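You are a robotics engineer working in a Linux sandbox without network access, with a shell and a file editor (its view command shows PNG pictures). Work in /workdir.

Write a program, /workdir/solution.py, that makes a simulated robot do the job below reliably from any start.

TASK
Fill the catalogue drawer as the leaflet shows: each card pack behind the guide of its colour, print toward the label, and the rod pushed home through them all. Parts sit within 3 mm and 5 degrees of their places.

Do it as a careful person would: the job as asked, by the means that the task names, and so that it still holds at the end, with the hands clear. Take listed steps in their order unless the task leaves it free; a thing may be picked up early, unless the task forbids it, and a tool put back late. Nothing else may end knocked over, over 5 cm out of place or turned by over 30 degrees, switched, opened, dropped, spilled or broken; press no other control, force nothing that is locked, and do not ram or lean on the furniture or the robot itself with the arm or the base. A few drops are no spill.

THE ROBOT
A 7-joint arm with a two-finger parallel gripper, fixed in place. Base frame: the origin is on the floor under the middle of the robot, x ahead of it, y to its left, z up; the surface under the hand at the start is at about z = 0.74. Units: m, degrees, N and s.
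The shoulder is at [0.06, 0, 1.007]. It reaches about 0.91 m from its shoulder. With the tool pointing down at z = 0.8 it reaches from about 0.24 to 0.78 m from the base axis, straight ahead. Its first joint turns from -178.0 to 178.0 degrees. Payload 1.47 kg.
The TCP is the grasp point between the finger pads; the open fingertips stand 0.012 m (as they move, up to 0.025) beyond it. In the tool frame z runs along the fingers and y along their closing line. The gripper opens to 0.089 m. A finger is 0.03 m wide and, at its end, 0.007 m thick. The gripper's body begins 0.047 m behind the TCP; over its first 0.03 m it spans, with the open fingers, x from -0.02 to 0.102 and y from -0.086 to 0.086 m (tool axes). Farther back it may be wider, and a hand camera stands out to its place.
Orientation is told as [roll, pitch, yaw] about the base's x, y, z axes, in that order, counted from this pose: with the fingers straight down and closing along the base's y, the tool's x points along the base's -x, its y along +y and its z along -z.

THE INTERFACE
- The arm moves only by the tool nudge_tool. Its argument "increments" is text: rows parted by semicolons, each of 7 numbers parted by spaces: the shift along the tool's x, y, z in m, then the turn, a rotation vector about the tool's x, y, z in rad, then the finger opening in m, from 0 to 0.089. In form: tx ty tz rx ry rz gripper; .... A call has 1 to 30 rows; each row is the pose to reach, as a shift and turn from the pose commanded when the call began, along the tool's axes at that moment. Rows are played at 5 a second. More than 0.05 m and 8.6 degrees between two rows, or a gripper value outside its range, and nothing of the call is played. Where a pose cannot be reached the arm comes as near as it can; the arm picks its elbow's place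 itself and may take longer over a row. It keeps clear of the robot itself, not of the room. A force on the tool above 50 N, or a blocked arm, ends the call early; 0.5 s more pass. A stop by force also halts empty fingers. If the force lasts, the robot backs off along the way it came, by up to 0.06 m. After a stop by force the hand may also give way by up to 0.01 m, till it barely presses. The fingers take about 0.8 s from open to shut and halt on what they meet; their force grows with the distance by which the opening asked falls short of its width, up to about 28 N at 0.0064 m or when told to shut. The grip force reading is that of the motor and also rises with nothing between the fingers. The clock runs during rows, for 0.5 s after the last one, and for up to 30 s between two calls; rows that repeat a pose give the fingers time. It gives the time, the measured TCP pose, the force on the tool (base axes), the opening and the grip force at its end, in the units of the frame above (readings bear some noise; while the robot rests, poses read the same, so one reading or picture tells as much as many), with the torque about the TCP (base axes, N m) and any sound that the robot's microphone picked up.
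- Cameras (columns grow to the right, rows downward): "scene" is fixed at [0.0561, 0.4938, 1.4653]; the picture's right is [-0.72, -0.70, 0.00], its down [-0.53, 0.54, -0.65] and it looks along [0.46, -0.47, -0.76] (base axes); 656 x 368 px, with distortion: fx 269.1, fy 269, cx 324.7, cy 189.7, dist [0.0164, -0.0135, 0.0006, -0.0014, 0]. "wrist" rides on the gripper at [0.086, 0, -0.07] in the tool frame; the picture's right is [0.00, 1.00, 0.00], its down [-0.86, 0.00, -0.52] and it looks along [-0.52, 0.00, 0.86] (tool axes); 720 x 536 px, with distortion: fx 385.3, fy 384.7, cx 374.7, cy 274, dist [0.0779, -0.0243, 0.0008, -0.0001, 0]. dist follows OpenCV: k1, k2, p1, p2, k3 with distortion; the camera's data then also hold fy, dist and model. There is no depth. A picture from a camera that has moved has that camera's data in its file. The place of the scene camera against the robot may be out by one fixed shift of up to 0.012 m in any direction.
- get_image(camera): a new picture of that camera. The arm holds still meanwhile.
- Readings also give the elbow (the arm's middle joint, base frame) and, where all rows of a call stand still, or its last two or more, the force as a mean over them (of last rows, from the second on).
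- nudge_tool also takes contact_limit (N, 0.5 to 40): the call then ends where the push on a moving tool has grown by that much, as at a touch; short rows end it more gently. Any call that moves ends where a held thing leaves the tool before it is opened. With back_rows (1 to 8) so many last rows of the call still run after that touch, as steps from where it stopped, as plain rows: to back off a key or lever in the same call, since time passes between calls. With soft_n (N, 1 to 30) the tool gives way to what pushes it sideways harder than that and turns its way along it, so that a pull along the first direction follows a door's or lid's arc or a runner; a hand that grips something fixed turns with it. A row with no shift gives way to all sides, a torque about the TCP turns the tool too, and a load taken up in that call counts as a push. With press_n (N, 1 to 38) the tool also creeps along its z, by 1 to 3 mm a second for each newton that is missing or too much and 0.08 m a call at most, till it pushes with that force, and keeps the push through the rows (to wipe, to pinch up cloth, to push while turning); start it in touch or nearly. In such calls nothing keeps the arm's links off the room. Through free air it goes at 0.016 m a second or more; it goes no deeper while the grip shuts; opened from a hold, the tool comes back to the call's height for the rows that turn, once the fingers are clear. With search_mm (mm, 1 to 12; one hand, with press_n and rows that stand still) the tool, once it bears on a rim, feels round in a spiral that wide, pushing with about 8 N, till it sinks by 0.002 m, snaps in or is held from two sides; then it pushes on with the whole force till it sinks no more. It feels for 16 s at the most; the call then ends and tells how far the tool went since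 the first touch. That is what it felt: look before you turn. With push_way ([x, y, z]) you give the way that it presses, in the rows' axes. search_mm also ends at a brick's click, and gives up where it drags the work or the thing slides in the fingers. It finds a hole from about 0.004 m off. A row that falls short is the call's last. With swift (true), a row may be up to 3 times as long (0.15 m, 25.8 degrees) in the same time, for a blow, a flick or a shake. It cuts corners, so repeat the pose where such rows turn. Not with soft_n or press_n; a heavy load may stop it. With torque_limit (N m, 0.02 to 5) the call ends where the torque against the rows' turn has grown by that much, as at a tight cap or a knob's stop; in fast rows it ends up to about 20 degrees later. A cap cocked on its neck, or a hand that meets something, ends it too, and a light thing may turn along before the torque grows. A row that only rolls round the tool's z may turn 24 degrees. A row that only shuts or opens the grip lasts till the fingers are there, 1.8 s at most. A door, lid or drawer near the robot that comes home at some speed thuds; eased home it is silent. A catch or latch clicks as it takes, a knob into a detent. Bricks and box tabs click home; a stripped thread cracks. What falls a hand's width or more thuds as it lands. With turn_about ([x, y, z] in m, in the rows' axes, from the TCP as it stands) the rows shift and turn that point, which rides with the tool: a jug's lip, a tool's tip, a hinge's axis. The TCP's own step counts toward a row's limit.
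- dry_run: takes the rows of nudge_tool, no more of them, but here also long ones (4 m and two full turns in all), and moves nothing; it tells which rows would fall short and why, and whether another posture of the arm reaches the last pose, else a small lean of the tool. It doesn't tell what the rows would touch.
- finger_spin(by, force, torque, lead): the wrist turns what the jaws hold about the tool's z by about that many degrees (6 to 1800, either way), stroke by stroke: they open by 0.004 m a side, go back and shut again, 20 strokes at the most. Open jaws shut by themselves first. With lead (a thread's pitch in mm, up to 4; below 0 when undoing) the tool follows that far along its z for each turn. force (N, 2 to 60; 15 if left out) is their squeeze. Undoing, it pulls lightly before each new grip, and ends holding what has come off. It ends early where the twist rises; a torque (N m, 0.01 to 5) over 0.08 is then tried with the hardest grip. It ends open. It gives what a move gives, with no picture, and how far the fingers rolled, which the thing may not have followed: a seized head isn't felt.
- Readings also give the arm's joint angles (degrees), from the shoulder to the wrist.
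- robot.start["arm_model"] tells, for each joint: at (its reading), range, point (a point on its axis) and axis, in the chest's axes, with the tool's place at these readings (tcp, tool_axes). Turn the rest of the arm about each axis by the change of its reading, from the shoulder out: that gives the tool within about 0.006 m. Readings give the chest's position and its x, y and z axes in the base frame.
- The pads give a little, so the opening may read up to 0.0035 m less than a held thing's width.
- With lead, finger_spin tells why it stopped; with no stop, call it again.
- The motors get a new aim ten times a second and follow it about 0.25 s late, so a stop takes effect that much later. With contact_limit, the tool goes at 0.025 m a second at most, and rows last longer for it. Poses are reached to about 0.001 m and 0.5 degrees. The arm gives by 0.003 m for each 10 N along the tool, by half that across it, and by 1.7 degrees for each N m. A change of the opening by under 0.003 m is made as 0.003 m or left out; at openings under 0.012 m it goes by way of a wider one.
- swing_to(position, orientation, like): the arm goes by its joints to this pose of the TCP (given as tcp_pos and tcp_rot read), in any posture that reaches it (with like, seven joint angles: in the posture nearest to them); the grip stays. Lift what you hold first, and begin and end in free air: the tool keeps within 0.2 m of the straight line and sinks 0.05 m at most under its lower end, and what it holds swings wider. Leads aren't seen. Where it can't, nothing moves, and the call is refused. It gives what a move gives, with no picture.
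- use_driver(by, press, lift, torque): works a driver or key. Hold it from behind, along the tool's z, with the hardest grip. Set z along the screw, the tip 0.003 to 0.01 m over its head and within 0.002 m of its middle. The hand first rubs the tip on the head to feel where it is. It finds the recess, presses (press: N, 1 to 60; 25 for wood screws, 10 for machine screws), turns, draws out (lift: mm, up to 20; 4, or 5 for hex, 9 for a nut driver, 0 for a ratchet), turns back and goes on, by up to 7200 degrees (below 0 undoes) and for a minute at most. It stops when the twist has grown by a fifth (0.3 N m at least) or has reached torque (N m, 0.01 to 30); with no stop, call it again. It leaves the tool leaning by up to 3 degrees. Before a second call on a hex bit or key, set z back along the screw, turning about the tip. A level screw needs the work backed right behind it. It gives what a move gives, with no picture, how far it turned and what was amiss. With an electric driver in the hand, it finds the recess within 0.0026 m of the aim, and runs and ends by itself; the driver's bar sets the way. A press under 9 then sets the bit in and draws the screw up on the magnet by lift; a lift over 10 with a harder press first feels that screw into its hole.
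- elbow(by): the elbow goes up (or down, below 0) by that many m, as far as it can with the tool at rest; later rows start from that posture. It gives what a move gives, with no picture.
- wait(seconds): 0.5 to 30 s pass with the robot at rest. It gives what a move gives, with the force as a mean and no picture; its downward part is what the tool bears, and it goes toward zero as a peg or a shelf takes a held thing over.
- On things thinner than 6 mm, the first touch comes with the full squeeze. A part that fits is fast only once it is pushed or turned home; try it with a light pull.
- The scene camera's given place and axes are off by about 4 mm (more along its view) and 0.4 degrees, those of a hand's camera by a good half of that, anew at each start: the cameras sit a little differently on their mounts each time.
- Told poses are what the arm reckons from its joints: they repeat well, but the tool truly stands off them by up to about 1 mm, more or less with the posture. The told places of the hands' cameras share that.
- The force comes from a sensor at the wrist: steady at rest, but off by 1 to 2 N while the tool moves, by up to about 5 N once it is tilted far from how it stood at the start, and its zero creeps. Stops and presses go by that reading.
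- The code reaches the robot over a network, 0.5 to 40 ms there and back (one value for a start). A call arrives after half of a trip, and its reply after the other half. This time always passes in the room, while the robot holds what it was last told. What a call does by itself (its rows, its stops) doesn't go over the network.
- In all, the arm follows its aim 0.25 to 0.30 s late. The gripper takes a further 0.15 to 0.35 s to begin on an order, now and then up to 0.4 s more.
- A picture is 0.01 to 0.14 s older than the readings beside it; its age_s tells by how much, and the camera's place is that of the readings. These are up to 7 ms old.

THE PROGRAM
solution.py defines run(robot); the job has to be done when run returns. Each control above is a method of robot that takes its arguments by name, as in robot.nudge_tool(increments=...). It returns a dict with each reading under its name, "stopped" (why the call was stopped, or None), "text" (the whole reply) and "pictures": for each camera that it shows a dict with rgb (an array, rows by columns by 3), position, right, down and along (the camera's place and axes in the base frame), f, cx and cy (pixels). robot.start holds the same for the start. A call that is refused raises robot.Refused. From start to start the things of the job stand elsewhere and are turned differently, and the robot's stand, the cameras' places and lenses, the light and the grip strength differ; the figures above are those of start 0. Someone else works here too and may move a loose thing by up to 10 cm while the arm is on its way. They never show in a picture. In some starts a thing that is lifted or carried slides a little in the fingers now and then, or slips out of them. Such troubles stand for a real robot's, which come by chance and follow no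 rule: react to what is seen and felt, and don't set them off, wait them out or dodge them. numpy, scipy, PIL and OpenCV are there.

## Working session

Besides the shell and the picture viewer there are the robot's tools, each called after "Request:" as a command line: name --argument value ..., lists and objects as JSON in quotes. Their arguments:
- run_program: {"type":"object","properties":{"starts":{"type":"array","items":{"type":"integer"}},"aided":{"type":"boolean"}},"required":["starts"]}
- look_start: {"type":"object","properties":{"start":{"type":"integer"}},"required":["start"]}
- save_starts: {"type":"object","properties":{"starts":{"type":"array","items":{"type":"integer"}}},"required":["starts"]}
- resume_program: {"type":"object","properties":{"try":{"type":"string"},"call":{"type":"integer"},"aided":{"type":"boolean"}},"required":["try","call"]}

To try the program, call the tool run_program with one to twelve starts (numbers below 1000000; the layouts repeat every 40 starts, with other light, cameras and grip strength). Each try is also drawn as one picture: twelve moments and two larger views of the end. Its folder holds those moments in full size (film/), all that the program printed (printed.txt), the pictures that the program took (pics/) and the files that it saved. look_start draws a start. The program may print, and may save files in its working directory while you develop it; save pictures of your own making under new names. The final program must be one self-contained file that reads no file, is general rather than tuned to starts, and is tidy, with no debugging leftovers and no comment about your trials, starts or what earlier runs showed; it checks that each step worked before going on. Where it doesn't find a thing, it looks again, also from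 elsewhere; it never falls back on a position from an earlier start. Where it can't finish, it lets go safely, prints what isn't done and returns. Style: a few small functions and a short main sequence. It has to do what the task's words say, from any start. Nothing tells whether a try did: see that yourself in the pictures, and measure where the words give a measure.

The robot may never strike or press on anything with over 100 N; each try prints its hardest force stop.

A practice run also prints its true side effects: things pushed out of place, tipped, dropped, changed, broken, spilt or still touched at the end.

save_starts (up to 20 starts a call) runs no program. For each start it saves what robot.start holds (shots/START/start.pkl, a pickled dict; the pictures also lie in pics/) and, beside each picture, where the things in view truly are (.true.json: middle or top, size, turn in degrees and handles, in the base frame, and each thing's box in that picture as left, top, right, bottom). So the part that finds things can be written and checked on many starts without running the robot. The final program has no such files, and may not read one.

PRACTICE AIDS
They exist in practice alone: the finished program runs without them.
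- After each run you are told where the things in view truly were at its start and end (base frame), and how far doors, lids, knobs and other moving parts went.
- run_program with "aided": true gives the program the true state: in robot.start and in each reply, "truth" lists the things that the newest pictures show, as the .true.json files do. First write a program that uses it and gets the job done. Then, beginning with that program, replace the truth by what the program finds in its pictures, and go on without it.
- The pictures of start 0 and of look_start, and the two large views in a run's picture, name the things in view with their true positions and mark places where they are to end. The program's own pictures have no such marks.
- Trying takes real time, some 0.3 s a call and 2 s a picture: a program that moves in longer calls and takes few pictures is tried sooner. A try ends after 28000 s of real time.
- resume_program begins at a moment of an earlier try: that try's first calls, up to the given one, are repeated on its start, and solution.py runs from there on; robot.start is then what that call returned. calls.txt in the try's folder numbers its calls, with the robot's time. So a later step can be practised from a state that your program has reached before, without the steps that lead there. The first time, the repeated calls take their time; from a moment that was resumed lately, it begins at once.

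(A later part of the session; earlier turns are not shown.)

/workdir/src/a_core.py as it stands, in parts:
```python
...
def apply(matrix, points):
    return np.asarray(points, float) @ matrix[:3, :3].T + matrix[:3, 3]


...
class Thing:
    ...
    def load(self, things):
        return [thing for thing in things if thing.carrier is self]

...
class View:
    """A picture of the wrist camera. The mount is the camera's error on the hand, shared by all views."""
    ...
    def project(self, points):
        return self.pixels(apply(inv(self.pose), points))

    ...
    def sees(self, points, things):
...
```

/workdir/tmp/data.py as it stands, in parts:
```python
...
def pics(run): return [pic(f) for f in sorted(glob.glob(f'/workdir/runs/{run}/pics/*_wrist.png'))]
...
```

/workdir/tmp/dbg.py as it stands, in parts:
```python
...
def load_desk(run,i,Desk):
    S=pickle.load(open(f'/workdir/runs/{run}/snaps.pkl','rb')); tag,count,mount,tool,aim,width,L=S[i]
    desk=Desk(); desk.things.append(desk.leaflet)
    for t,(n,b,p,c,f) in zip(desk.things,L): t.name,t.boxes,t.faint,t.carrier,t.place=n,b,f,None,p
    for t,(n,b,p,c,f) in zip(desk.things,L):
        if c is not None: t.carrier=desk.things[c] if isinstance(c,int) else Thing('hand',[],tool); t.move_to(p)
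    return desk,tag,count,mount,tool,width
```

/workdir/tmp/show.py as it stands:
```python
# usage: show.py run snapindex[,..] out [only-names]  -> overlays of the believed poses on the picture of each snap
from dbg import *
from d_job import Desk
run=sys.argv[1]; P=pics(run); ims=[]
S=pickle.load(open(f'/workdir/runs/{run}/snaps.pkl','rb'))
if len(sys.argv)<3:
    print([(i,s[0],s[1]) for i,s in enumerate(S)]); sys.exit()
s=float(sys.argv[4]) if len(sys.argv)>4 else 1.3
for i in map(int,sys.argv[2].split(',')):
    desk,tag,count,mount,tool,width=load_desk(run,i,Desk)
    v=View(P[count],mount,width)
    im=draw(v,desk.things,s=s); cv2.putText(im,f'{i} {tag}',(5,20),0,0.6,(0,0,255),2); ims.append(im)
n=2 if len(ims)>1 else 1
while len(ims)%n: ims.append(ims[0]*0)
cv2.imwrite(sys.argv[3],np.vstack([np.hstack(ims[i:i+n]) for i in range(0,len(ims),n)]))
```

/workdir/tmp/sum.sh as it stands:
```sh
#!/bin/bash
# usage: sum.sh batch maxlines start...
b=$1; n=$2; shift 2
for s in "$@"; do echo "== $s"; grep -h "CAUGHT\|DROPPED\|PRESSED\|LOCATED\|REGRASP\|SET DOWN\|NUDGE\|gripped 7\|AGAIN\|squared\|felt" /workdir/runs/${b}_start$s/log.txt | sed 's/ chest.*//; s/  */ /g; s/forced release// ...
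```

```bash
cd /workdir && tmp/sum.sh 035 30 210 212 223 215 219 205 201 224; cat runs/035_start210/printed.txt | tail -3
```

```text
== 210

CAUGHT white pack True |down [ 0.2 0.1 31.8]
LOCATED white pack 0.88 0.49 [635.2 -57.3 834.5] [ -0. 0.1 -77. ]
CAUGHT purple guide True |sq 29.6 |sq 35.6 |sq 44.8
DROPPED None [614.8 -62.1 957.7] 287.1
LOCATED purple guide 0.77 0.58 [600.6 -54.7 783.5] [-91. -65.3 14.2]
NUDGE purple guide [592.4 -18.1 784.1] [-10.2 43.8 0. ] [180. 0. -5.2]
LOCATED purple guide 0.8 0.59 [600.6 -54.9 783.6] [-91.1 -65. 13.9]
NUDGE purple guide [592.6 -18.2 784.2] [-30.6 33. 0. ] [180. 0. -5.2]
LOCATED purple guide 0.88 0.61 [595.5 -52.3 784.7] [-91.5 -64.2 14.2]
NUDGE purple guide [587.5 -15.6 785.2] [-9.8 43.9 0. ] [180. 0. -5.]
LOCATED purple guide 0.87 0.61 [595.3 -52.1 784.1] [-90.9 -64.2 13.6]
NUDGE purple guide [587.4 -15.5 784.8] [-30.5 33.1 0. ] [180. 0. -5.]
LOCATED purple guide 0.84 0.62 [590.8 -49.3 785.5] [-91.5 -63.3 14.1]
NUDGE purple guide [583. -12.6 786. ] [-9.6 44. 0. ] [180. 0. -4.8]
LOCATED purple guide 0.87 0.62 [590.8 -49.4 785.4] [-91.5 -63.4 14.2]
NUDGE purple guide [582.9 -12.7 785.9] [-30.4 33.2 0. ] [180. 0. -4.8]
LOCATED purple guide 0.89 0.63 [585.7 -46.3 786.9] [-91. -62.1 14.1]
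NUDGE purple guide [577.6 -9.7 787.5] [13.2 43. 0. ] [180. 0. -4.5]
LOCATED purple guide 0.86 0.63 [585.4 -47.3 786.3] [-90.7 -62.1 13.7]
NUDGE purple guide [577.4 -10.6 786.9] [-10. 43.9 0. ] [180. 0. -4.6]
LOCATED purple guide 0.88 0.63 [585.4 -46.9 786.9] [-91. -62. 14.]
NUDGE purple guide [577.4 -10.3 787.5] [13.2 43. 0. ] [180. 0. -4.6]
LOCATED purple guide 0.86 0.63 [585.1 -46.9 786.5] [-89.9 -62.1 12.8]
NUDGE purple guide [577.2 -10.3 787.4] [13.2 43. 0. ] [180. 0. -4.6]
LOCATED purple guide 0.87 0.62 [585.5 -47.2 787.1] [-91.4 -62. 14.5]
NUDGE purple guide [577.4 -10.5 787.5] [-10. 43.9 0. ] [180. 0. -4.6]
LOCATED purple guide 0.88 0.63 [585.4 -47.3 786.8] [-90.8 -62. 13.9]
NUDGE purple guide [577.3 -10.7 787.4] [-10.2 43.8 0. ] [180. 0. -4.6]
LOCATED purple guide 0.86 0.63 [585.1 -47.2 786.4] [-90. -62.1 13. ]

== 212

AGAIN drawer 0.8 [0.6 0.1] -0.1
DROPPED stopped in row 17: [573.8 -14.3 950.8] 244.1
LOCATED purple guide 0.87 0.71 [541.4 -83.9 807.4] [ 96.2 -89.8 147.5]
REGRASP 75 [-180. 15.2 153.7] [-90. -12. 180.]
 gripped 75.9 18.5 [0.3, -0.2, -0.2] |down [ 0.1 -0.4 1.4]
LOCATED purple guide 0.79 0.21 [ 616.8 -176.7 821. ] [-90.5 -9.5 92. ]
CAUGHT orange guide True |sq 9.4 | felt 0.5
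CAUGHT orange guide True |sq 0.5
CAUGHT orange guide True |sq 36.8 |sq 39.6 |sq 49.1 |sq 37.2 |down [ 0.2 -0.4 34.7]
LOCATED orange guide 0.82 0.22 [ 558.2 -163.7 785.7] [-27.4 12.6 -93.6]
DROPPED None [ 484. -356. 849.3] 683.6
LOCATED yellow guide 0.85 0.12 [ 484.4 -355.3 748.6] [ 1. 0.8 -108.9]
DROPPED stopped in row 1: [ 448.2 -457.5 865.8] 866.9
LOCATED red guide 0.79 0.11 [ 450. -458.4 750.4] [ 0.4 -0.4 -109. ]
DROPPED stopped in row 4: [ 449.5 -457.8 853.6] 902.9
LOCATED red guide 0.83 0.1 [ 450.3 -458.8 750.4] [ 0.3 -0.6 -109. ]
CAUGHT red guide True |sq 4.4
DROPPED stopped in row 4: [ 560.2 -162.3 937.4] 968.1
LOCATED red guide 0.75 0.1 [ 558. -161.9 785.1] [-26.9 -12.3 -83.2]
== 223

AGAIN drawer 0.81 [0.2 0.3] 0.0
CAUGHT orange pack True |down [-0.1 -0.5 1.3]
LOCATED orange pack 1.0 0.44 [ 552.1 -130.6 834.3] [ 0.1 -0.1 -92. ]
CAUGHT orange pack True |down [ 0.1 -0.4 1.6]
LOCATED orange pack 0.99 0.44 [ 552.1 -130.5 834.2] [ 0.1 0. -91.9]
CAUGHT orange pack True |down [0.6 0.2 1.3]
LOCATED orange pack 0.99 0.44 [ 553.4 -130.6 834.3] [ 0.1 -0. -92.4]
CAUGHT orange pack True |down [-0.8 0.3 1.7]
LOCATED orange pack 1.0 0.44 [ 550.9 -130.4 834.1] [ 0.1 -0.1 -92.1]
CAUGHT orange pack True |down [0.2 0.7 2.2]
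LOCATED orange pack 0.99 0.44 [ 552.2 -130.2 834. ] [ 0.1 -0.1 -92.1]
CAUGHT orange pack True |down [0.7 0. 1.5]
LOCATED orange pack 0.99 0.44 [ 552.1 -130.1 834.1] [ 0.1 -0. -91.9]
CAUGHT orange pack True |down [-0.1 0.5 5.2]
LOCATED orange pack 0.99 0.44 [ 544. -130.1 834.1] [ 0.1 0. -91.6]
CAUGHT green pack True |down [0.1 0.3 5.1]
LOCATED green pack 0.98 0.45 [ 545.1 -129.5 834.2] [ 0.2 0. -91.5]
== 215

AGAIN drawer 0.81 [0.5 0.2] -0.0
DROPPED stopped in row 11: [595.9 25.4 951.3] 433.2
LOCATED blue pack 0.86 0.32 [581.7 113.3 860.5] [107.4 89.8 -5.2]
REGRASP 75.0 [-179.9 29.9 -22.6] [90. 0. 0.]
 gripped 75.3 17.1 [-0.5, 0.1, 0.1] |down [ 0.2 -0.6 0.4]
LOCATED blue pack 0.98 0.56 [ 591.5 -101.9 897.2] [ 90.1 0. -89.4]
CAUGHT yellow guide True |sq 20.5 |sq 33.7 |sq 38.4 |sq 23.2 |down [ 4.3 -0.9 36.8]
LOCATED yellow guide 0.85 0.22 [531.8 -76.4 785.8] [-26.9 13.2 -92.3]
== 219

AGAIN drawer 0.79 [0.5 0.5] 0.1
CAUGHT purple pack True |down [ 0. -0.1 2.1]
LOCATED purple pack 0.9 0.53 [ 650.2 -163.1 834.4] [ -0. -0.2 -73.4]
CAUGHT orange guide True |sq 6.7 | felt -7.8
CAUGHT yellow pack True |down [-0.4 -0.8 11.7]
LOCATED yellow pack 0.93 0.69 [ 681.6 -152.2 834.6] [ -0. 0. -73.]
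== 205

CAUGHT orange pack True |down [-0.2 -0.3 0.3]
LOCATED orange pack 0.96 0.4 [ 677.2 -197.8 833.9] [ -0. 0. -95.3]
DROPPED stopped in row 4: [ 511. -294.4 848.8] 450.1
LOCATED yellow guide 0.9 0.13 [ 509.4 -293.5 747.5] [ 1.1 0.2 -81.7]
CAUGHT yellow guide True |sq 17.3 |sq 15.2 |sq 36.7 |sq 20.4 | felt -13.1
== 201

AGAIN drawer 0.83 [ 44.9 -47.7] -2.5
AGAIN drawer 0.81 [-0.3 0.2] -0.0
CAUGHT orange guide True |sq 0.2 | felt 1.2
== 224

AGAIN drawer 0.82 [ 0.4 -0.4] -0.1
CAUGHT green guide True |sq 0.4 | felt 0.0
CAUGHT red guide True |sq 0.5 | felt 0.5
CAUGHT red guide True |sq 0.1 | felt -0.6
Stopped, as the purple guide does not go in. Not in place: purple guide, purple pack, orange guide, orange pack, blue guide, blue pack, yellow guide, yellow pack, green guide, green pack, red guide, red pack, rod
```

```bash
cd /workdir && grep -n -A46 "^orange guide grip" runs/035_start212/log.txt | cut -c1-130 | head -48; echo ...; grep -B3 -A5 "^yellow guide grip\|^red guide grip" runs/035_start212/log.txt | cut -c1-130
```

```text
94:orange guide grip [ 0.  0. 48.] [180.   0.  90.] t 416.7
95-   gripped 2.1 24.6 [0.1, -0.5, -0.1]
96-   drawer 0.8 [ 0.3 -0. ] 0.0
97-   hand True [ 0.3 -0.   0. ] [-0.  0. -0.]
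98-  stop row 8: the force on the [-1.   0.  -5.1] [0.1, -0.3, -0.5]
99-   corner False [ 0.2 -1.  55. ] [-5.3 -0.1  0. ] [0.1, -0.3, -0.5]
100-   down [ 0.2 -1.  55. ] [-5.3 -0.1  0. ] [0.1, -0.3, -0.5]
101-CAUGHT orange guide True
102-   drawer 0.81 [-0.1 -0. ] -0.0
103-   hand True [ 0.1 -0.  -0. ] [-0.  0. -0.]
104-  stop row 17: the force on th [-0.1  0.1 -9.4] [-0.5, -0.3, 0.4]
105-   squared 9.4 [-0.5, -0.3, 0.4]
106-  stop row 20: the force on th [ 9.9 -0.3 -0.3] [-0.1, -0.3, -0.1]
107-   felt 0.5 [-0.1, -0.3, -0.1]
108-  stop row 7: the force on the [ 0.1 -0.2 -5.6] [-0.4, -0.5, 0.0]
109-   corner False [-0.5 -2.1 55.5] [-5.3  0.3  0.2] [-0.4, -0.5, 0.0]
110-   down [-0.5 -2.1 55.5] [-5.3  0.3  0.2] [-0.4, -0.5, 0.0]
111-CAUGHT orange guide True
112-   drawer 0.8 [0.  0.1] 0.0
113-   hand True [-0.3 -0.  -0. ] [-0.  0.  0.]
114-   squared 0.5 [0.0, -0.6, -0.3]
115-  stop row 2: the force on the [ -0.6  -0.2 -24.2] [0.1, -0.3, 0.4]
116-  stop row 6: the force on the [ -3.5  -1.6 -16.6] [0.0, -0.5, -0.1]
117-   corner False [-2.4  1.6 66.5] [-5.3  0.7 -0.4] [0.0, -0.5, -0.1]
118-   down [-2.4  1.6 66.5] [-5.3  0.7 -0.4] [0.0, -0.5, -0.1]
119-CAUGHT orange guide True
120-   drawer 0.82 [-0.   0.1] -0.0
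121-   hand False [ 0.5 -0.  -0. ] [-0.   0.  -0.1]
122-  stop row 8: the force on the [  0.2   0.2 -36.8] [-0.6, 0.0, 0.4]
123-   squared 36.8 [-0.6, 0.0, 0.4]
124-  stop row 7: the force on the [ -0.4  -0.  -39.6] [-0.4, 0.2, 0.2]
125-   squared 39.6 [-0.4, 0.2, 0.2]
126-  stop row 4: the force on the [ -0.1  -0.3 -49.1] [0.1, -0.6, 0.3]
127-   squared 49.1 [0.1, -0.6, 0.3]
128-  stop row 8: the force on the [  0.4   0.2 -37.2] [-0.6, -0.1, 0.7]
129-   squared 37.2 [-0.6, -0.1, 0.7]
130-  stop row 3: the force on the [ -0.2   0.4 -38.7] [-0.6, -0.2, 0.8]
131-SET DOWN orange guide [ 0.2 -0.4 34.7] [-0.6, -0.2, 0.8]
132-LOCATED orange guide 0.82 0.22 [ 558.2 -163.7  785.7] [-27.4  12.6 -93.6]
133:orange guide grip [  0. -38.  48.] [180. -10.  90.] t 529.8
134-  swing True [-10.8, 32.1, -20.7, 66.4, 14.3, 104.4, -27.8] [-24.1  33.    0.   63.1   5.3 104.6 -22. ]
135-   gripped 2.1 24.1 [-0.4, -0.2, 0.3]
136-   drawer 0.86 [ 0.6 -0.2] -0.2
137-   hand True [ 0.3 -0.   0. ] [0. 0. 0.]
138-  stop row 5: the force on the [4.4 0.3 0.4] [-0.7, -0.6, -1.0]
139-   corner True [ 0.2 -0.3 49.4] [-5.1 -0.1  0.1] [-0.7, -0.6, -1.0]
140-   down [-0.1  0.   2.3] [0.3 0.2 0.1] [0.3, -1.6, 0.5]
141-   drawer 0.85 [-0.2 -0.1] -0.0
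...
   placed 1.0 [-0.5  0.5  0.2] [-0.   0.1 -0.3]
   guide stand 0.65 [-0.  -0.4] -0.1
   part 0.93
yellow guide grip [ 0.  0. 48.] [180.   0.  90.] t 674.2
   gripped 2.1 25.0 [-0.3, -0.5, -0.5]
DROPPED None [ 484.  -356.   849.3] 683.6 chest position
  swing True [-24.0, 20.1, -30.9, 86.8, 10.5, 76.0, 70.2] [-49.   19.4   0.   84.8  -0.   75.9  77.3]
LOCATED yellow guide 0.85 0.12 [ 484.4 -355.3  748.6] [   1.     0.8 -108.9]
yellow guide grip [ 0.  0. 48.] [180.   0.  90.] t 703.5
   gripped 2.1 24.3 [-0.6, -1.3, -0.4]
   drawer 0.84 [0.3 0.2] -0.1
   hand True [0.7 0.  0. ] [0.  0.  0.1]
  stop row 5: the force on the [ 3.7  0.4 -0.2] [-0.5, -1.2, -0.4]
   corner True [ 0.5  0.7 50. ] [-4.8 -0.1  0.2] [-0.5, -1.2, -0.4]
--
   placed 0.98 [ 0.1 -0.4  0.4] [ 0.   0.  -0.1]
   guide stand 0.58 [0.1 1.1] -0.1
   part 0.88
red guide grip [ 0.  0. 48.] [180.   0.  90.] t 856.5
   gripped 2.1 24.5 [-0.4, -0.6, -0.8]
DROPPED stopped in row 1:  [ 448.2 -457.5  865.8] 866.9 chest axes: [[
  swing True [-34.0, 32.7, -36.2, 70.6, 18.8, 82.4, 67.4] [-58.   30.6   0.   68.1  -0.   81.4  77.6]
LOCATED red guide 0.79 0.11 [ 450.  -458.4  750.4] [   0.4   -0.4 -109. ]
red guide grip [ 0.  0. 48.] [180.   0.  90.] t 886.6
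   gripped 2.1 24.3 [-0.9, -0.6, -0.4]
DROPPED stopped in row 4:  [ 449.5 -457.8  853.6] 902.9 chest axes: [[
  swing True [-42.6, 30.8, -22.8, 69.8, 11.4, 81.7, 71.5] [-57.9  31.1   0.   67.3  -0.   81.7  77.6]
LOCATED red guide 0.83 0.1 [ 450.3 -458.8  750.4] [   0.3   -0.6 -109. ]
red guide grip [ 0.  0. 48.] [180.   0.  90.] t 922.2
   gripped 2.1 24.3 [-0.2, -1.3, 1.1]
   drawer 0.82 [0.2 0.2] -0.2
   hand True [ 0.6 -0.   0. ] [0.  0.  0.1]
  stop row 4: the force on the [ 6.9  0.4 -0.3] [-2.0, -0.8, 0.3]
   corner True [ 0.3 -3.  50.1] [-5.3 -0.1  0.2] [-2.0, -0.8, 0.3]
--
   squared 4.4 [-1.2, -0.4, 0.0]
DROPPED stopped in row 4:  [ 560.2 -162.3  937.4] 968.1 chest axes: [[
LOCATED red guide 0.75 0.1 [ 558.  -161.9  785.1] [-26.9 -12.3 -83.2]
red guide grip [  0. -50.  48.] [180.   0.  90.] t 986.2
   gripped 2.1 24.3 [0.1, -1.1, 0.3]
   drawer 0.73 [0. 0.] 0.1
   hand True [ 0.3 -0.  -0. ] [-0.  0.  0.]
  stop row 5: the force on the [3.8 0.  0.1] [-1.3, -0.7, -0.5]
   corner True [ 0.3  0.6 49.7] [-4.9 -0.2 -0.2] [-1.3, -0.7, -0.5]
```

```bash
cd /workdir && grep -A8 "^orange pack grip" runs/035_start223/log.txt | grep -v "drawer\|gripped" | cut -c1-110 | head -60;  grep -A18 "^purple guide grip" runs/035_start210/log.txt | cut -c1-110 | head -20
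```

```text
orange pack grip [  0. -44.  48.] [180.   0.  90.] t 335.4
  swing True [28.5, -2.3, -24.3, 122.2, -1.4, 60.0, 6.8] [  3.8  -0.6   0.  120.5   0.   60.2   5.8]
   hand 1.0 [-0.1 -2.9  0.3] [-0.9  0.   0.1]
  stop row 15: the force on th [  0.3   0.4 -21.8] [0.1, 0.3, -1.0]
   down [ 0.3 -0.5 51.2] [-0.2  0.   0.2] [0.1, 0.3, -1.0]
CAUGHT orange pack True
  stop row 14: the force on th [ 0.1  0.5 -5.3] [0.4, 0.5, 0.6]
--
orange pack grip [  0. -44.  48.] [180.   0.  90.] t 383.2
   hand 1.0 [-0.4 -2.4  0.5] [-1.1  0.   0.1]
  stop row 16: the force on th [  0.5   0.2 -20.1] [-0.3, 0.8, -1.0]
   down [ 0.3 -0.5 49.6] [-0.1 -0.1  0.1] [-0.3, 0.8, -1.0]
CAUGHT orange pack True
  stop row 14: the force on th [-0.1  0.4 -5.6] [0.2, 0.6, 0.6]
SET DOWN orange pack [ 0.1 -0.4  1.6] [0.2, 0.6, 0.6]
--
orange pack grip [  0. -44.  48.] [180.   0.  90.] t 438.1
   hand 0.87 [-0.8 -2.3 -0.1] [1.9 0.  0.2]
  stop row 15: the force on th [  1.2   1.3 -21.6] [0.3, 0.5, -1.4]
   down [ 1.1 -1.3 51.1] [-0.1  0.1  0.2] [0.3, 0.5, -1.4]
CAUGHT orange pack True
  stop row 14: the force on th [-0.6 -0.2 -5.3] [0.5, 0.6, -1.2]
SET DOWN orange pack [0.6 0.2 1.3] [0.5, 0.6, -1.2]
--
orange pack grip [  0. -44.  48.] [180.   0.  90.] t 492.2
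   hand 1.0 [-0.4 -2.   0.3] [-1.1  0.   0.1]
  stop row 15: the force on th [ -0.1   0.6 -21.1] [0.3, 0.6, -1.5]
   down [ 0.6 -0.1 50.4] [-0.2  0.   0.1] [0.3, 0.6, -1.5]
CAUGHT orange pack True
  stop row 13: the force on th [ 0.8 -0.3 -5.7] [-0.1, 0.8, 0.5]
SET DOWN orange pack [-0.8  0.3  1.7] [-0.1, 0.8, 0.5]
--
orange pack grip [  0. -44.  48.] [180.   0.  90.] t 546.1
   hand 1.0 [-0.6 -2.7  0.8] [-1.2  0.   0.1]
  stop row 16: the force on th [  0.5   0.8 -20.9] [0.3, 0.3, -1.3]
   down [ 0.7 -0.4 50.4] [ 0.   0.1 -0. ] [0.3, 0.3, -1.3]
CAUGHT orange pack True
  stop row 14: the force on th [-0.2 -0.7 -6.2] [0.4, 0.5, -1.5]
SET DOWN orange pack [0.2 0.7 2.2] [0.4, 0.5, -1.5]
--
orange pack grip [  0. -44.  48.] [180.   0.  90.] t 600.7
   hand 1.0 [-0.3 -1.8  0.5] [-1.   0.   0.1]
  stop row 16: the force on th [  0.5   0.7 -19.4] [-1.9, 0.5, 0.5]
   down [ 0.7 -0.3 49. ] [ 0.1  0.  -0. ] [-1.9, 0.5, 0.5]
CAUGHT orange pack True
  stop row 13: the force on th [-0.7 -0.  -5.5] [0.2, 0.4, 0.0]
SET DOWN orange pack [0.7 0.  1.5] [0.2, 0.4, 0.0]
--
orange pack grip [  0. -44.  48.] [180.   0.  90.] t 654.5
   hand 0.91 [-0.8  3.7  2.5] [-2.5 -0.  -0.1]
  stop row 14: the force on th [ -0.2   1.4 -27.9] [-0.1, 0.3, 0.6]
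   down [ 1.6  0.5 57.5] [ 0.2 -0.1 -0.1] [-0.1, 0.3, 0.6]
CAUGHT orange pack True
  stop row 13: the force on th [ 0.1 -0.5 -9.2] [0.4, 0.1, 0.3]
SET DOWN orange pack [-0.1  0.5  5.2] [0.4, 0.1, 0.3]
--
orange pack grip [  0. -44.  48.] [180.   0.  90.] t 708.5
   hand 0.83 [-0.5 -0.3  0.2] [0.5 0.  0.2]
   down [-0.1 -0.2 30.1] [ 0.2  0.  -0. ] [0.2, 0.7, -1.6]
   placed 0.98 [ 1.  -0.8  0.6] [ 0.1  0.1 -0. ]
purple guide grip [ 0.  0. 48.] [180.   0.  90.] t 249.9
   gripped 2.1 24.7 [0.1, -1.1, -0.7]
   drawer 0.81 [-0.   0.3] 0.0
   hand True [-0. -0. -0.] [0.  0.  0.1]
  stop row 7: the force on the [ -3.7  -1.4 -13.4] [0.1, -0.4, -1.0]
   corner False [-0.6  2.5 63.3] [-4.9  0.1 -0. ] [0.1, -0.4, -1.0]
   down [-0.6  2.5 63.3] [-4.9  0.1 -0. ] [0.1, -0.4, -1.0]
CAUGHT purple guide True
   drawer 0.81 [-0.2 -0.4] 0.0
   hand True [ 0. -0. -0.] [0.  0.  0.1]
  stop row 10: the force on th [  0.3   0.6 -29.6] [-0.5, -1.1, -0.5]
   squared 29.6 [-0.5, -1.1, -0.5]
  stop row 9: the force on the [ -1.1   0.1 -35.6] [0.1, -0.7, -1.2]
   squared 35.6 [0.1, -0.7, -1.2]
  stop row 5: the force on the [  1.    0.1 -44.8] [0.1, -0.6, -0.3]
   squared 44.8 [0.1, -0.6, -0.3]
DROPPED None [614.8 -62.1 957.7] 287.1 chest position
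LOCATED purple guide 0.77 0.58 [600.6 -54.7 783.5] [-91.  -65.3  14.2]
   drawer 0.89 [ 0.5 -0.2] -0.1
```

```bash
cd /workdir && ls; ls tmp/*.png; ls runs/00[1-3]*; grep -c "" runs/035_start212/calls.txt; ls runs/035_start212/pics | wc -l
```

```text
pics
runs
shots
solution.py
src
start0
tmp
tmp/a.png
tmp/b.png
tmp/m_scene_0.png
tmp/m_scene_10.png
tmp/m_wrist_0.png
tmp/m_wrist_10.png
tmp/o1.png
tmp/o2.png
tmp/v.png
pics
651
206
```

View /workdir/runs/035_start210/film.png

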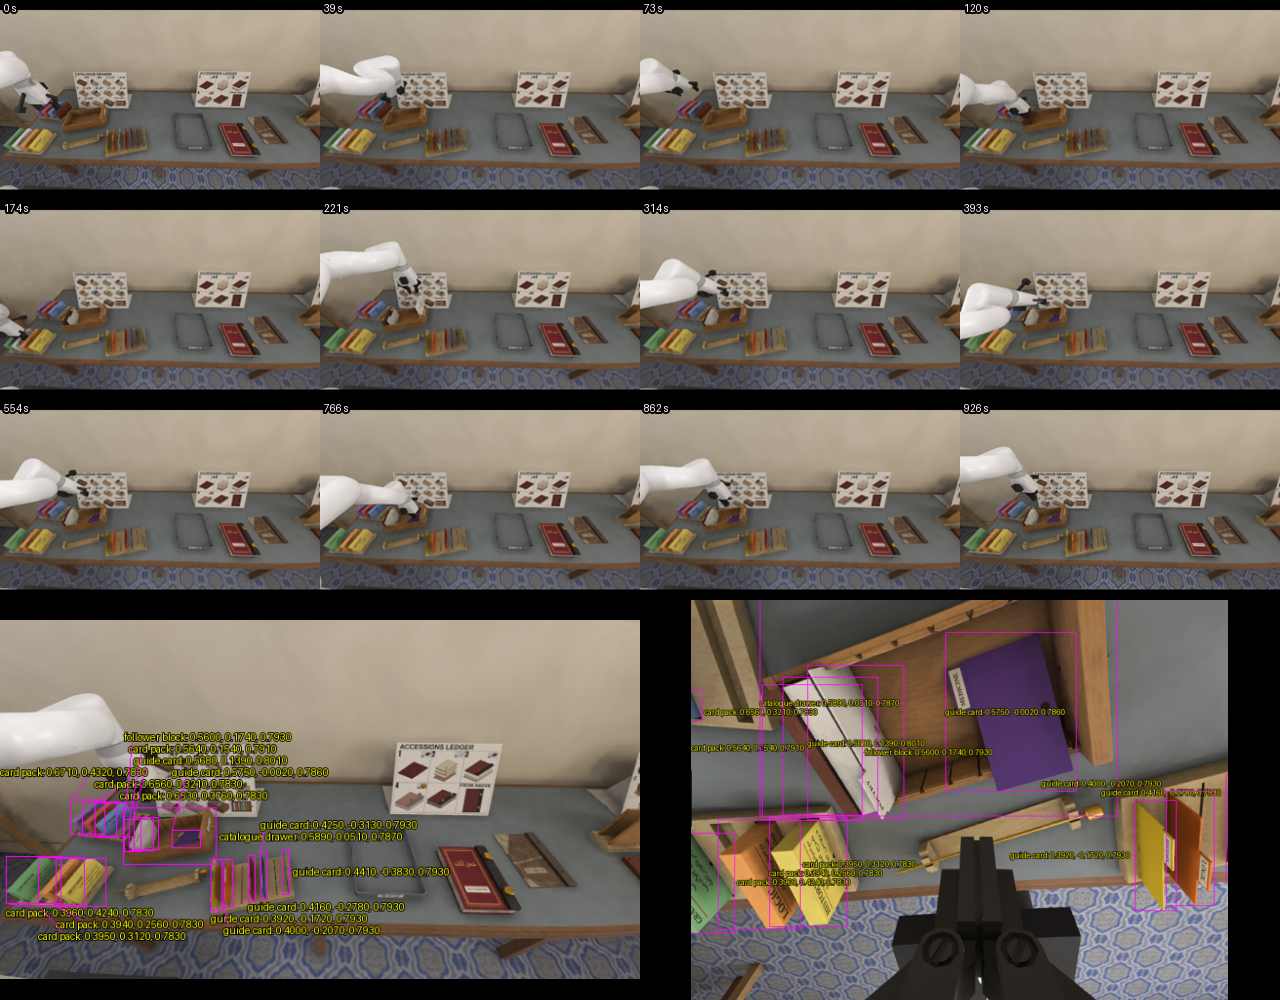

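```bash
cd /workdir; cat > tmp/t51.py <<'EOF'
from dbg import *
from d_job import Desk
best=[]
for run in ['035_start210','035_start212','035_start223','035_start215']:
    P=pics(run); desk,tag,count,mount,tool,width=load_desk(run,0,Desk)
    corners=apply(desk.leaflet.pose,[(-210,150,262),(210,150,262),(210,0,5),(-210,0,5)])
    for i,p in (P.items() if isinstance(P,dict) else enumerate(P)):
        v=View(p,mount); px=v.project(corners)
        if (px>-10).all() and (px<(730,546)).all(): best.append((cv2.contourArea(np.float32(px)),run,i,px,p))
best.sort(key=lambda b:-b[0]); print([(round(b[0]),b[1],b[2]) for b in best[:5]])
a,run,i,px,p=best[0]
H=cv2.getPerspectiveTransform(np.float32(px),np.float32([(30,30),(1230,30),(1230,880),(30,880)]))
cv2.imwrite('/workdir/tmp/a.png',cv2.warpPerspective(p['rgb'][...,::-1],H,(1260,910),flags=cv2.INTER_CUBIC))
EOF
cd tmp && python t51.py
```

```text
[]Traceback (most recent call last):
  File "/workdir/tmp/t51.py", line 11, in <module>
    a,run,i,px,p=best[0]
                 ~~~~^^^
IndexError: list index out of range
```

```bash
cd /workdir; cat > tmp/t51.py <<'EOF'
from dbg import *
from d_job import Desk
best=[]
for run in ['035_start210','035_start212','035_start223','035_start215']:
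    P=pics(run); desk,tag,count,mount,tool,width=load_desk(run,0,Desk)
    corners=apply(desk.leaflet.pose,[(-210,150,262),(210,150,262),(210,0,5),(-210,0,5)])
    pts=apply(desk.leaflet.pose,[(x,150*s,5+257*s) for x in range(-200,201,40) for s in np.linspace(0,1,8)])
    for i,p in (P.items() if isinstance(P,dict) else enumerate(P)):
        v=View(p,mount); px=v.project(corners)
        best.append((v.sees(pts,[]).mean(),run,i,px,p))
best.sort(key=lambda b:-b[0]); print([(round(b[0],2),b[1],b[2]) for b in best[:5]])
ims=[]
for a,run,i,px,p in best[:2]:
    ims.append(cv2.resize(p['rgb'][...,::-1],None,fx=1.2,fy=1.2,interpolation=cv2.INTER_CUBIC))
cv2.imwrite('/workdir/tmp/a.png',np.hstack(ims))
EOF
cd tmp && python t51.py
```

```text
[(np.float64(0.75), '035_start210', 4), (np.float64(0.74), '035_start223', 4), (np.float64(0.74), '035_start215', 4), (np.float64(0.67), '035_start212', 4), (np.float64(0.62), '035_start212', 3)]
```

View /workdir/tmp/a.png

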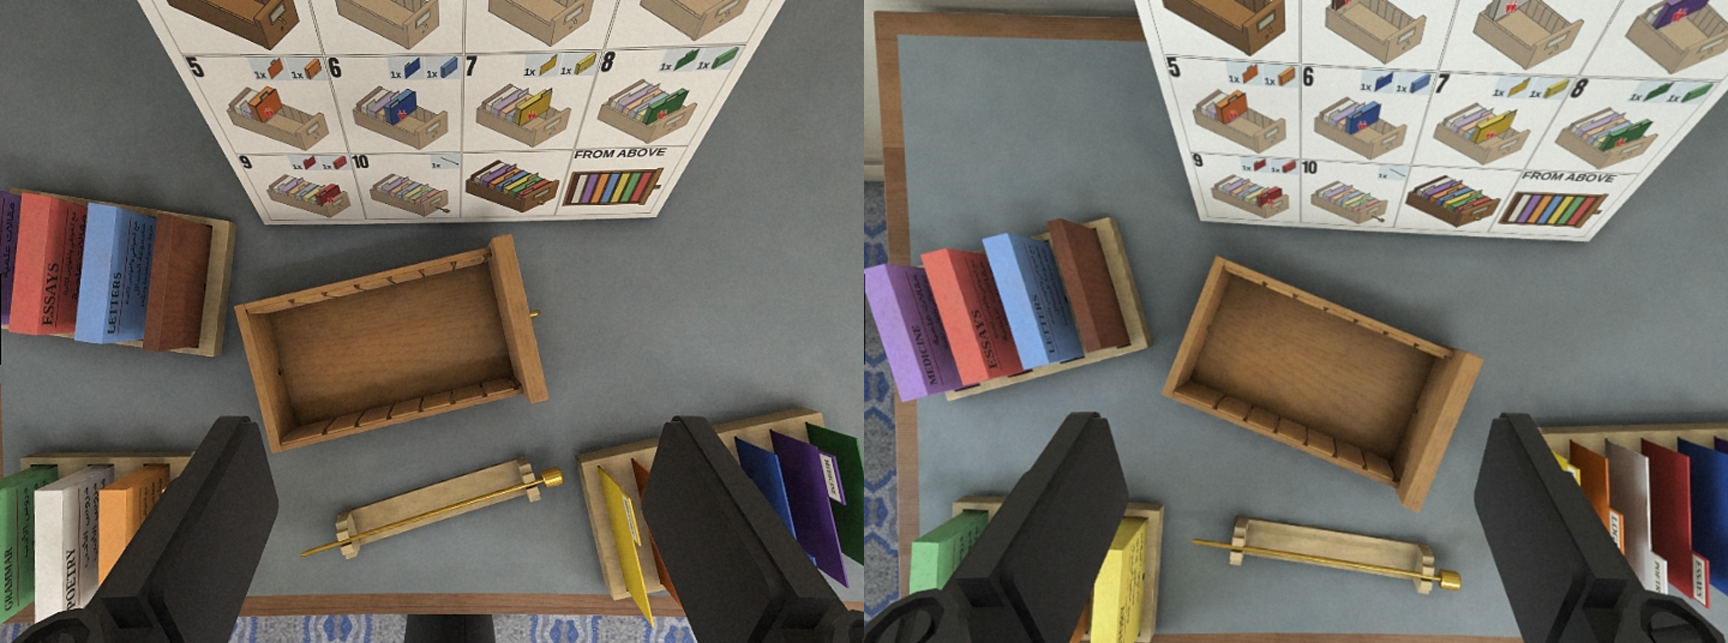

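```bash
cd /workdir && cat tmp/data.py | head -30; cat > tmp/t52.py <<'EOF'
from dbg import *
from d_job import Desk
import glob,os
for run,name in [('035_start212','orange guide'),('035_start210','purple guide'),('035_start215','yellow guide')]:
    S=pickle.load(open(f'/workdir/runs/{run}/snaps.pkl','rb')); print(run,[(i,s[1]) for i,s in enumerate(S) if s[0]==name], len(pics(run)), sum('get_image' in l for l in open(f'/workdir/runs/{run}/calls.txt')))
EOF
cd tmp; python t52.py; head -3 ../runs/035_start212/calls.txt | cut -c1-150; ls ../runs/035_start212/film
```

```text
import glob,json,cv2,numpy as np
def pic(f):
    j=json.load(open(f[:-3]+'json')); j['rgb']=cv2.imread(f)[:,:,::-1].copy(); return j
def pics(run): return [pic(f) for f in sorted(glob.glob(f'/workdir/runs/{run}/pics/*_wrist.png'))]
def truth(s): return json.load(open(f'/workdir/shots/{s}/pics/000_scene.true.json'))['things']
NAMES=['drawer']+[k+' '+c for c in ['red','green','yellow','blue','orange','purple','white'] for k in ('guide','pack')]+['follower']
S12=[3,4,7,8,11,13,16,18,26,29,37,38]
def proj(j,X):
    R=np.array([j['right'],j['down'],j['along']]); K=np.array([[j['f'],0,j['cx']],[0,j['fy'],j['cy']],[0,0,1]])
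    return cv2.projectPoints((np.array(X,float).reshape(-1,3)-j['position'])@R.T,np.zeros(3),np.zeros(3),K,np.array(j['dist'],float))[0][:,0]
035_start212 [(19, 42), (20, 43), (21, 44), (22, 45), (23, 46), (25, 51), (26, 52)] 102 101
035_start210 [(12, 30), (13, 31), (14, 32)] 99 99
035_start215 [(31, 54), (32, 55), (33, 56), (35, 61), (36, 62)] 82 81
1 0.0 s get_image
2 3.2 s nudge_tool
3 7.3 s swing_to
00_0s.png
01_42s.png
02_80s.png
03_133s.png
04_188s.png
05_272s.png
06_342s.png
07_478s.png
08_665s.png
09_869s.png
10_964s.png
11_1118s.png
```

```bash
cd /workdir && cat > tmp/t52.py <<'EOF'
from dbg import *
ims=[]
for run,cs in [('035_start212',(43,44,45)),('035_start210',(31,32)),('035_start215',(55,56))]:
    P=pics(run)
    for c in cs:
        im=P[c]['rgb'][:,310:440,::-1].copy(); im=cv2.resize(im,None,fx=1.6,fy=1.6,interpolation=cv2.INTER_CUBIC); cv2.putText(im,run[-3:]+' '+str(c),(5,20),0,0.6,(0,0,255),2); ims.append(im)
cv2.imwrite('/workdir/tmp/a.png',np.hstack(ims))
EOF
cd tmp; python t52.py
```

```text
(no output)
```

View /workdir/tmp/a.png

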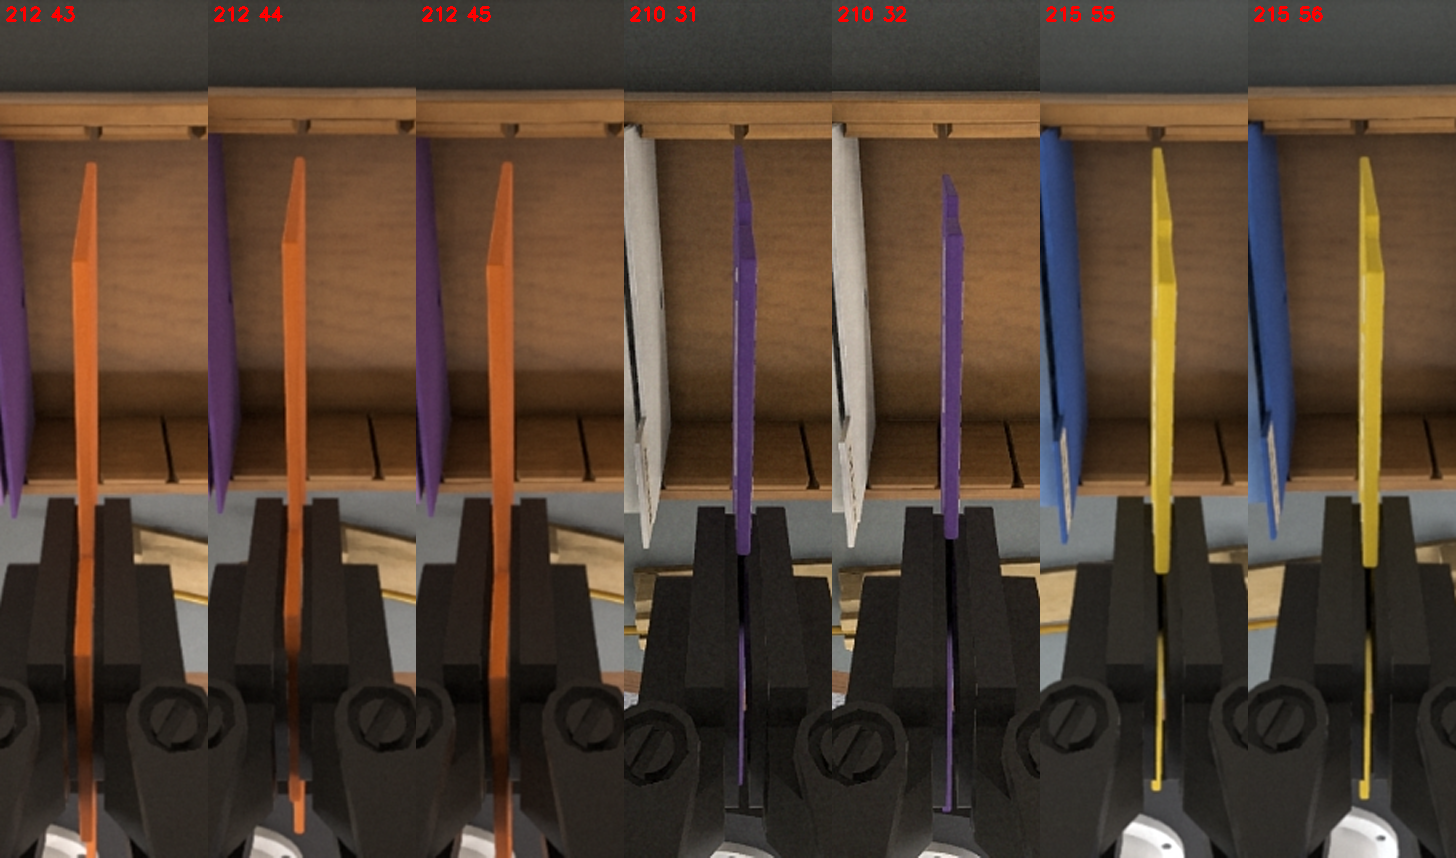

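```bash
cd /workdir && for s in 035_start201 035_start224 035_start219 035_start205 035_start215 034_start96 034_start7 034_start69 034_start126 034_start106; do grep -B6 -A8 "^CAUGHT.*guide" runs/$s/log.txt | grep "corner\|  down\|squared\|felt\|CAUGHT" | sed 's/  */ /g; s/\] \[.*/]/; s/\(squared [^ ]*\).*/\1/; s/\(felt [^ ]*\).*/\1/' | tr '\n' '|' | sed 's/CAUGHT/\nCAUGHT/g' | cut -c1-260 | sed "s/^/${s#*start} /"; echo; done; grep -h "corner True" runs/035_*/log.txt | sed 's/.*True \[//; s/\].*//' | awk '{n++; x+=$1; y+=$2; xx+=$1*$1; yy+=$2*$2} END{print n, x/n, sqrt(xx/n-x*x/n/n), y/n, sqrt(yy/n-y*y/n/n)}'; grep -h -A8 "guide grip" runs/035_*/log.txt | grep placed | sed 's/.*placed [0-9.]* \[//; s/\].*//' | awk '{n++; x+=$1; xx+=$1*$1} END{print n, x/n, sqrt(xx/n-x*x/n/n)}'
```

```text
201  corner False [-0.1 -2.6 55.5]| down [-0.1 -2.6 55.5]|
201 CAUGHT orange guide True| squared 0.2| felt 1.2| corner True [ 0. 1.3 49.8]| down [0.1 1.2 0. ]|

224  corner False [ 0. -2.7 54.4]| down [ 0. -2.7 54.4]|
224 CAUGHT green guide True| squared 0.4| felt 0.0| corner True [ 0.8 0.6 50.3]| down [0.2 1.1 0.6]| corner False [-0.1 -2.5 55. ]| down [-0.1 -2.5 55. ]|
224 CAUGHT red guide True| squared 0.5| felt 0.5| corner False [-0. -2.3 54.9]| down [-0. -2.3 54.9]|
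224 CAUGHT red guide True| squared 0.1| felt -0.6| corner True [ 0.6 0.9 49.9]| down [ 0.5 1.5 35.2]|

219  corner True [-1. -0. 49.1]| down [ 0.6 4.4 45.9]|
219 CAUGHT orange guide True| squared 6.7| felt -7.8| corner True [-0.1 0.8 50.2]|

205  corner True [-0.1 -2.1 51.2]| down [ 0.1 3.5 46.9]|
205 CAUGHT yellow guide True| squared 17.3| squared 15.2|

215  corner False [ 0.1 -1. 63.8]| down [ 0.1 -1. 63.8]|
215 CAUGHT yellow guide True| squared 20.5| squared 33.7| squared 38.4|

96  corner True [ 0.2 -2.3 49.6]| down [ 0.2 -2.3 49.6]|
96 CAUGHT yellow guide True| squared 0.3| felt 3.2| corner True [-0. 1.1 49.8]| down [0.2 1.1 0.7]| corner False [-0.2 -2.3 54.8]| down [-0.2 -2.3 54.8]|
96 CAUGHT red guide True| squared -0.2| felt 0.1| corner True [ 0.2 0.7 48.7]| down [-0.3 1. 34.3]|

7  corner True [-0.1 -1.5 50. ]| down [ 0.1 2.8 47.6]|
7 CAUGHT orange guide True| squared 9.8| felt -3.9| corner True [-0.3 1. 49.2]|



106  corner True [ 0.4 -1.8 50.1]| down [-1.2 2.3 41.5]|
106 CAUGHT white guide True| squared 10.8| felt -12.4| corner True [ 0.1 1.4 49.7]| corner False [-1.1 -3.7 56.6]| down [-1.1 -3.7 56.6]|
106 CAUGHT green guide True| squared -0.1| felt 3.0| corner True [ 0.1 1.3 49.9]| down [-0.1 1.3 0.2]|

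81 0.12963 0.296666 0.214815 0.735034
55 -0.0381818 0.226026
```

```bash
cd /workdir && wc -l tmp/x*.py; head -30 tmp/x5.py | cut -c1-200; grep -n "" runs/035_start210/calls.txt | sed -n '168,196p' | cut -d: -f2 | tr '\n' ';'; cd tmp; python show.py 035_start210 | cut -c1-600
```

```text
  19 tmp/x1.py
   7 tmp/x2.py
  30 tmp/x3.py
  21 tmp/x4.py
   8 tmp/x5.py
  31 tmp/x6.py
  14 tmp/x7.py
  25 tmp/x8.py
 155 total
def run(robot):
    arm, desk = resume(robot, '015_start0', -1)
    rod, d = desk.rod, desk.drawer
    arm.opening = 89
    for g in (fingertips(140, 20, 100, 90, 0), fingertips(150, 60, 80, 90, 0), fingertips(215, 60, 30, 90, 0)):
        print(desk.clear(d.pose @ g, 89))
        if desk.clear(d.pose @ g, 89):
            arm.travel(d.pose @ g, 130); arm.picture(); snap('side', arm, desk)
168 273.5 s get_image;169 276.5 s nudge_tool;170 279.1 s nudge_tool;171 280.3 s nudge_tool;172 282.6 s nudge_tool;173 284.4 s nudge_tool;174 285.9 s nudge_tool;175 287.1 s nudge_tool;176 288.6 s nudge_tool;177 292.4 s nudge_tool;178 293.2 s nudge_tool;179 293.2 s get_image;180 296.4 s nudge_tool;181 297.2 s nudge_tool;182 297.2 s get_image;183 299.4 s nudge_tool;184 300.2 s nudge_tool;185 300.2 s get_image;186 304.4 s nudge_tool;187 305.1 s nudge_tool;188 305.2 s get_image;189 314.2 s nudge_tool;190 315.0 s nudge_tool;191 315.0 s get_image;192 326.0 s nudge_tool;193 327.2 s nudge_tool;194 329.6 s nudge_tool;195 334.8 s nudge_tool;196 336.3 s nudge_tool;[(0, 'survey', 15), (1, 'follower', 16), (2, 'follower', 17), (3, 'follower', 18), (4, 'white guide', 19), (5, 'white guide', 20), (6, 'white guide', 21), (7, 'white pack', 22), (8, 'white pack', 23), (9, 'located', 27), (10, 'white pack', 28), (11, 'white pack', 29), (12, 'purple guide', 30), (13, 'purple guide', 31), (14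, 'purple guide', 32), (15, 'located', 36), (16, 'located', 41), (17, 'located', 46), (18, 'located', 51), (19, 'located', 56), (20, 'located', 61), (21, 'located', 66), (22, 'located', 71), (23, 'located', 76), (24, 'located', 81), (25, 'located', 86), (26, 'located', 91), (
```

```bash
cd /workdir && cat tmp/res.py; cat tmp/x8.py | cut -c1-180
```

```text
def resume(robot, run_, i, start=0):
    import pickle
    if 'arm_model' not in robot.start:
        robot.start['arm_model'] = pickle.load(open(f'/workdir/shots/{start}/start.pkl', 'rb'))['arm_model']
    arm = Arm(robot)
    tag, count, mount, tool, aim, width, L = pickle.load(open(f'/workdir/runs/{run_}/snaps.pkl', 'rb'))[i]
    desk = Desk(); desk.things.append(desk.leaflet)
    for t, (n, b, p, c, f) in zip(desk.things, L): t.name, t.boxes, t.faint, t.carrier, t.place = n, b, f, None, p
    for t, (n, b, p, c, f) in zip(desk.things, L):
        if c is not None: t.carrier = desk.things[c] if isinstance(c, int) else Thing('hand', [], tool); t.move_to(p)
    import os
    col = pickle.load(open(f'/workdir/runs/{run_}/colours.pkl', 'rb')) if os.path.exists(f'/workdir/runs/{run_}/colours.pkl') else {k: np.array(v) * 0.009 for k, v in PACKS.items()}
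    for t in desk.things: t.colour = col.get(t.name)
    arm.mount[:] = mount; arm.count = 0
    print('resumed', tag, np.abs(tool - arm.pose)[:3, 3])
    if width < 60: arm.opening = 0
    return arm, desk
def run(robot):
    arm, desk = resume(robot, '023_start8', 5, 8)
    part = desk.part('white guide')
    def rep(tag): print(tag, 'w', round(arm.width, 1), 'g', arm.state['gripper_force'], arm.state['force'], str(arm.state['stopped'])[:40])
    grip, lift = plan_grip(arm, desk, part)
    fetch(arm, part, grip, 2)
    arm.travel(pose(580, -330, TABLE + 5, yaw=-110) @ pose(pitch=35) @ inv(part.place)); arm.grip(30); part.hand_over(None)
    arm.move(arm.aim @ pose(z=-60))
    for lean, sink in ((0, 2), (30, 2.5)):
        locate(arm, desk, part)
        face = 90 if part.pose[2, 0] > 0 else -90
        grip = pose(z=37.5, pitch=face) @ fingertips(0, 10, 15 * np.sin(np.radians(lean)) - sink, 90, 0) @ pose(z=25) @ pose(pitch=lean) @ pose(z=-25 + shortening(75))
        if abs(wrap(heading_of(part.pose @ grip) + 30)) > 90: grip = grip @ pose(yaw=180)
        print(can_take(arm, desk, part, grip, 75), angles_of(part.pose @ grip))
        arm.opening = 89.0
        tool = part.pose @ grip
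        arm.travel(backed(tool, 60), SWING)
        arm.move(tool, step=5, contact_limit=5); rep('down')
        for o in (80, 76.5, 73):
            arm.opening = o; arm.play([arm.aim] * 4); rep(o)
        arm.picture()
        arm.move(backed(arm.aim, 20), step=8); rep('lifted'); arm.picture()
        for o in (69.5, 0):
            arm.opening = o; arm.play([arm.aim] * 4); rep(o)
        arm.picture(); arm.grip(89)
```

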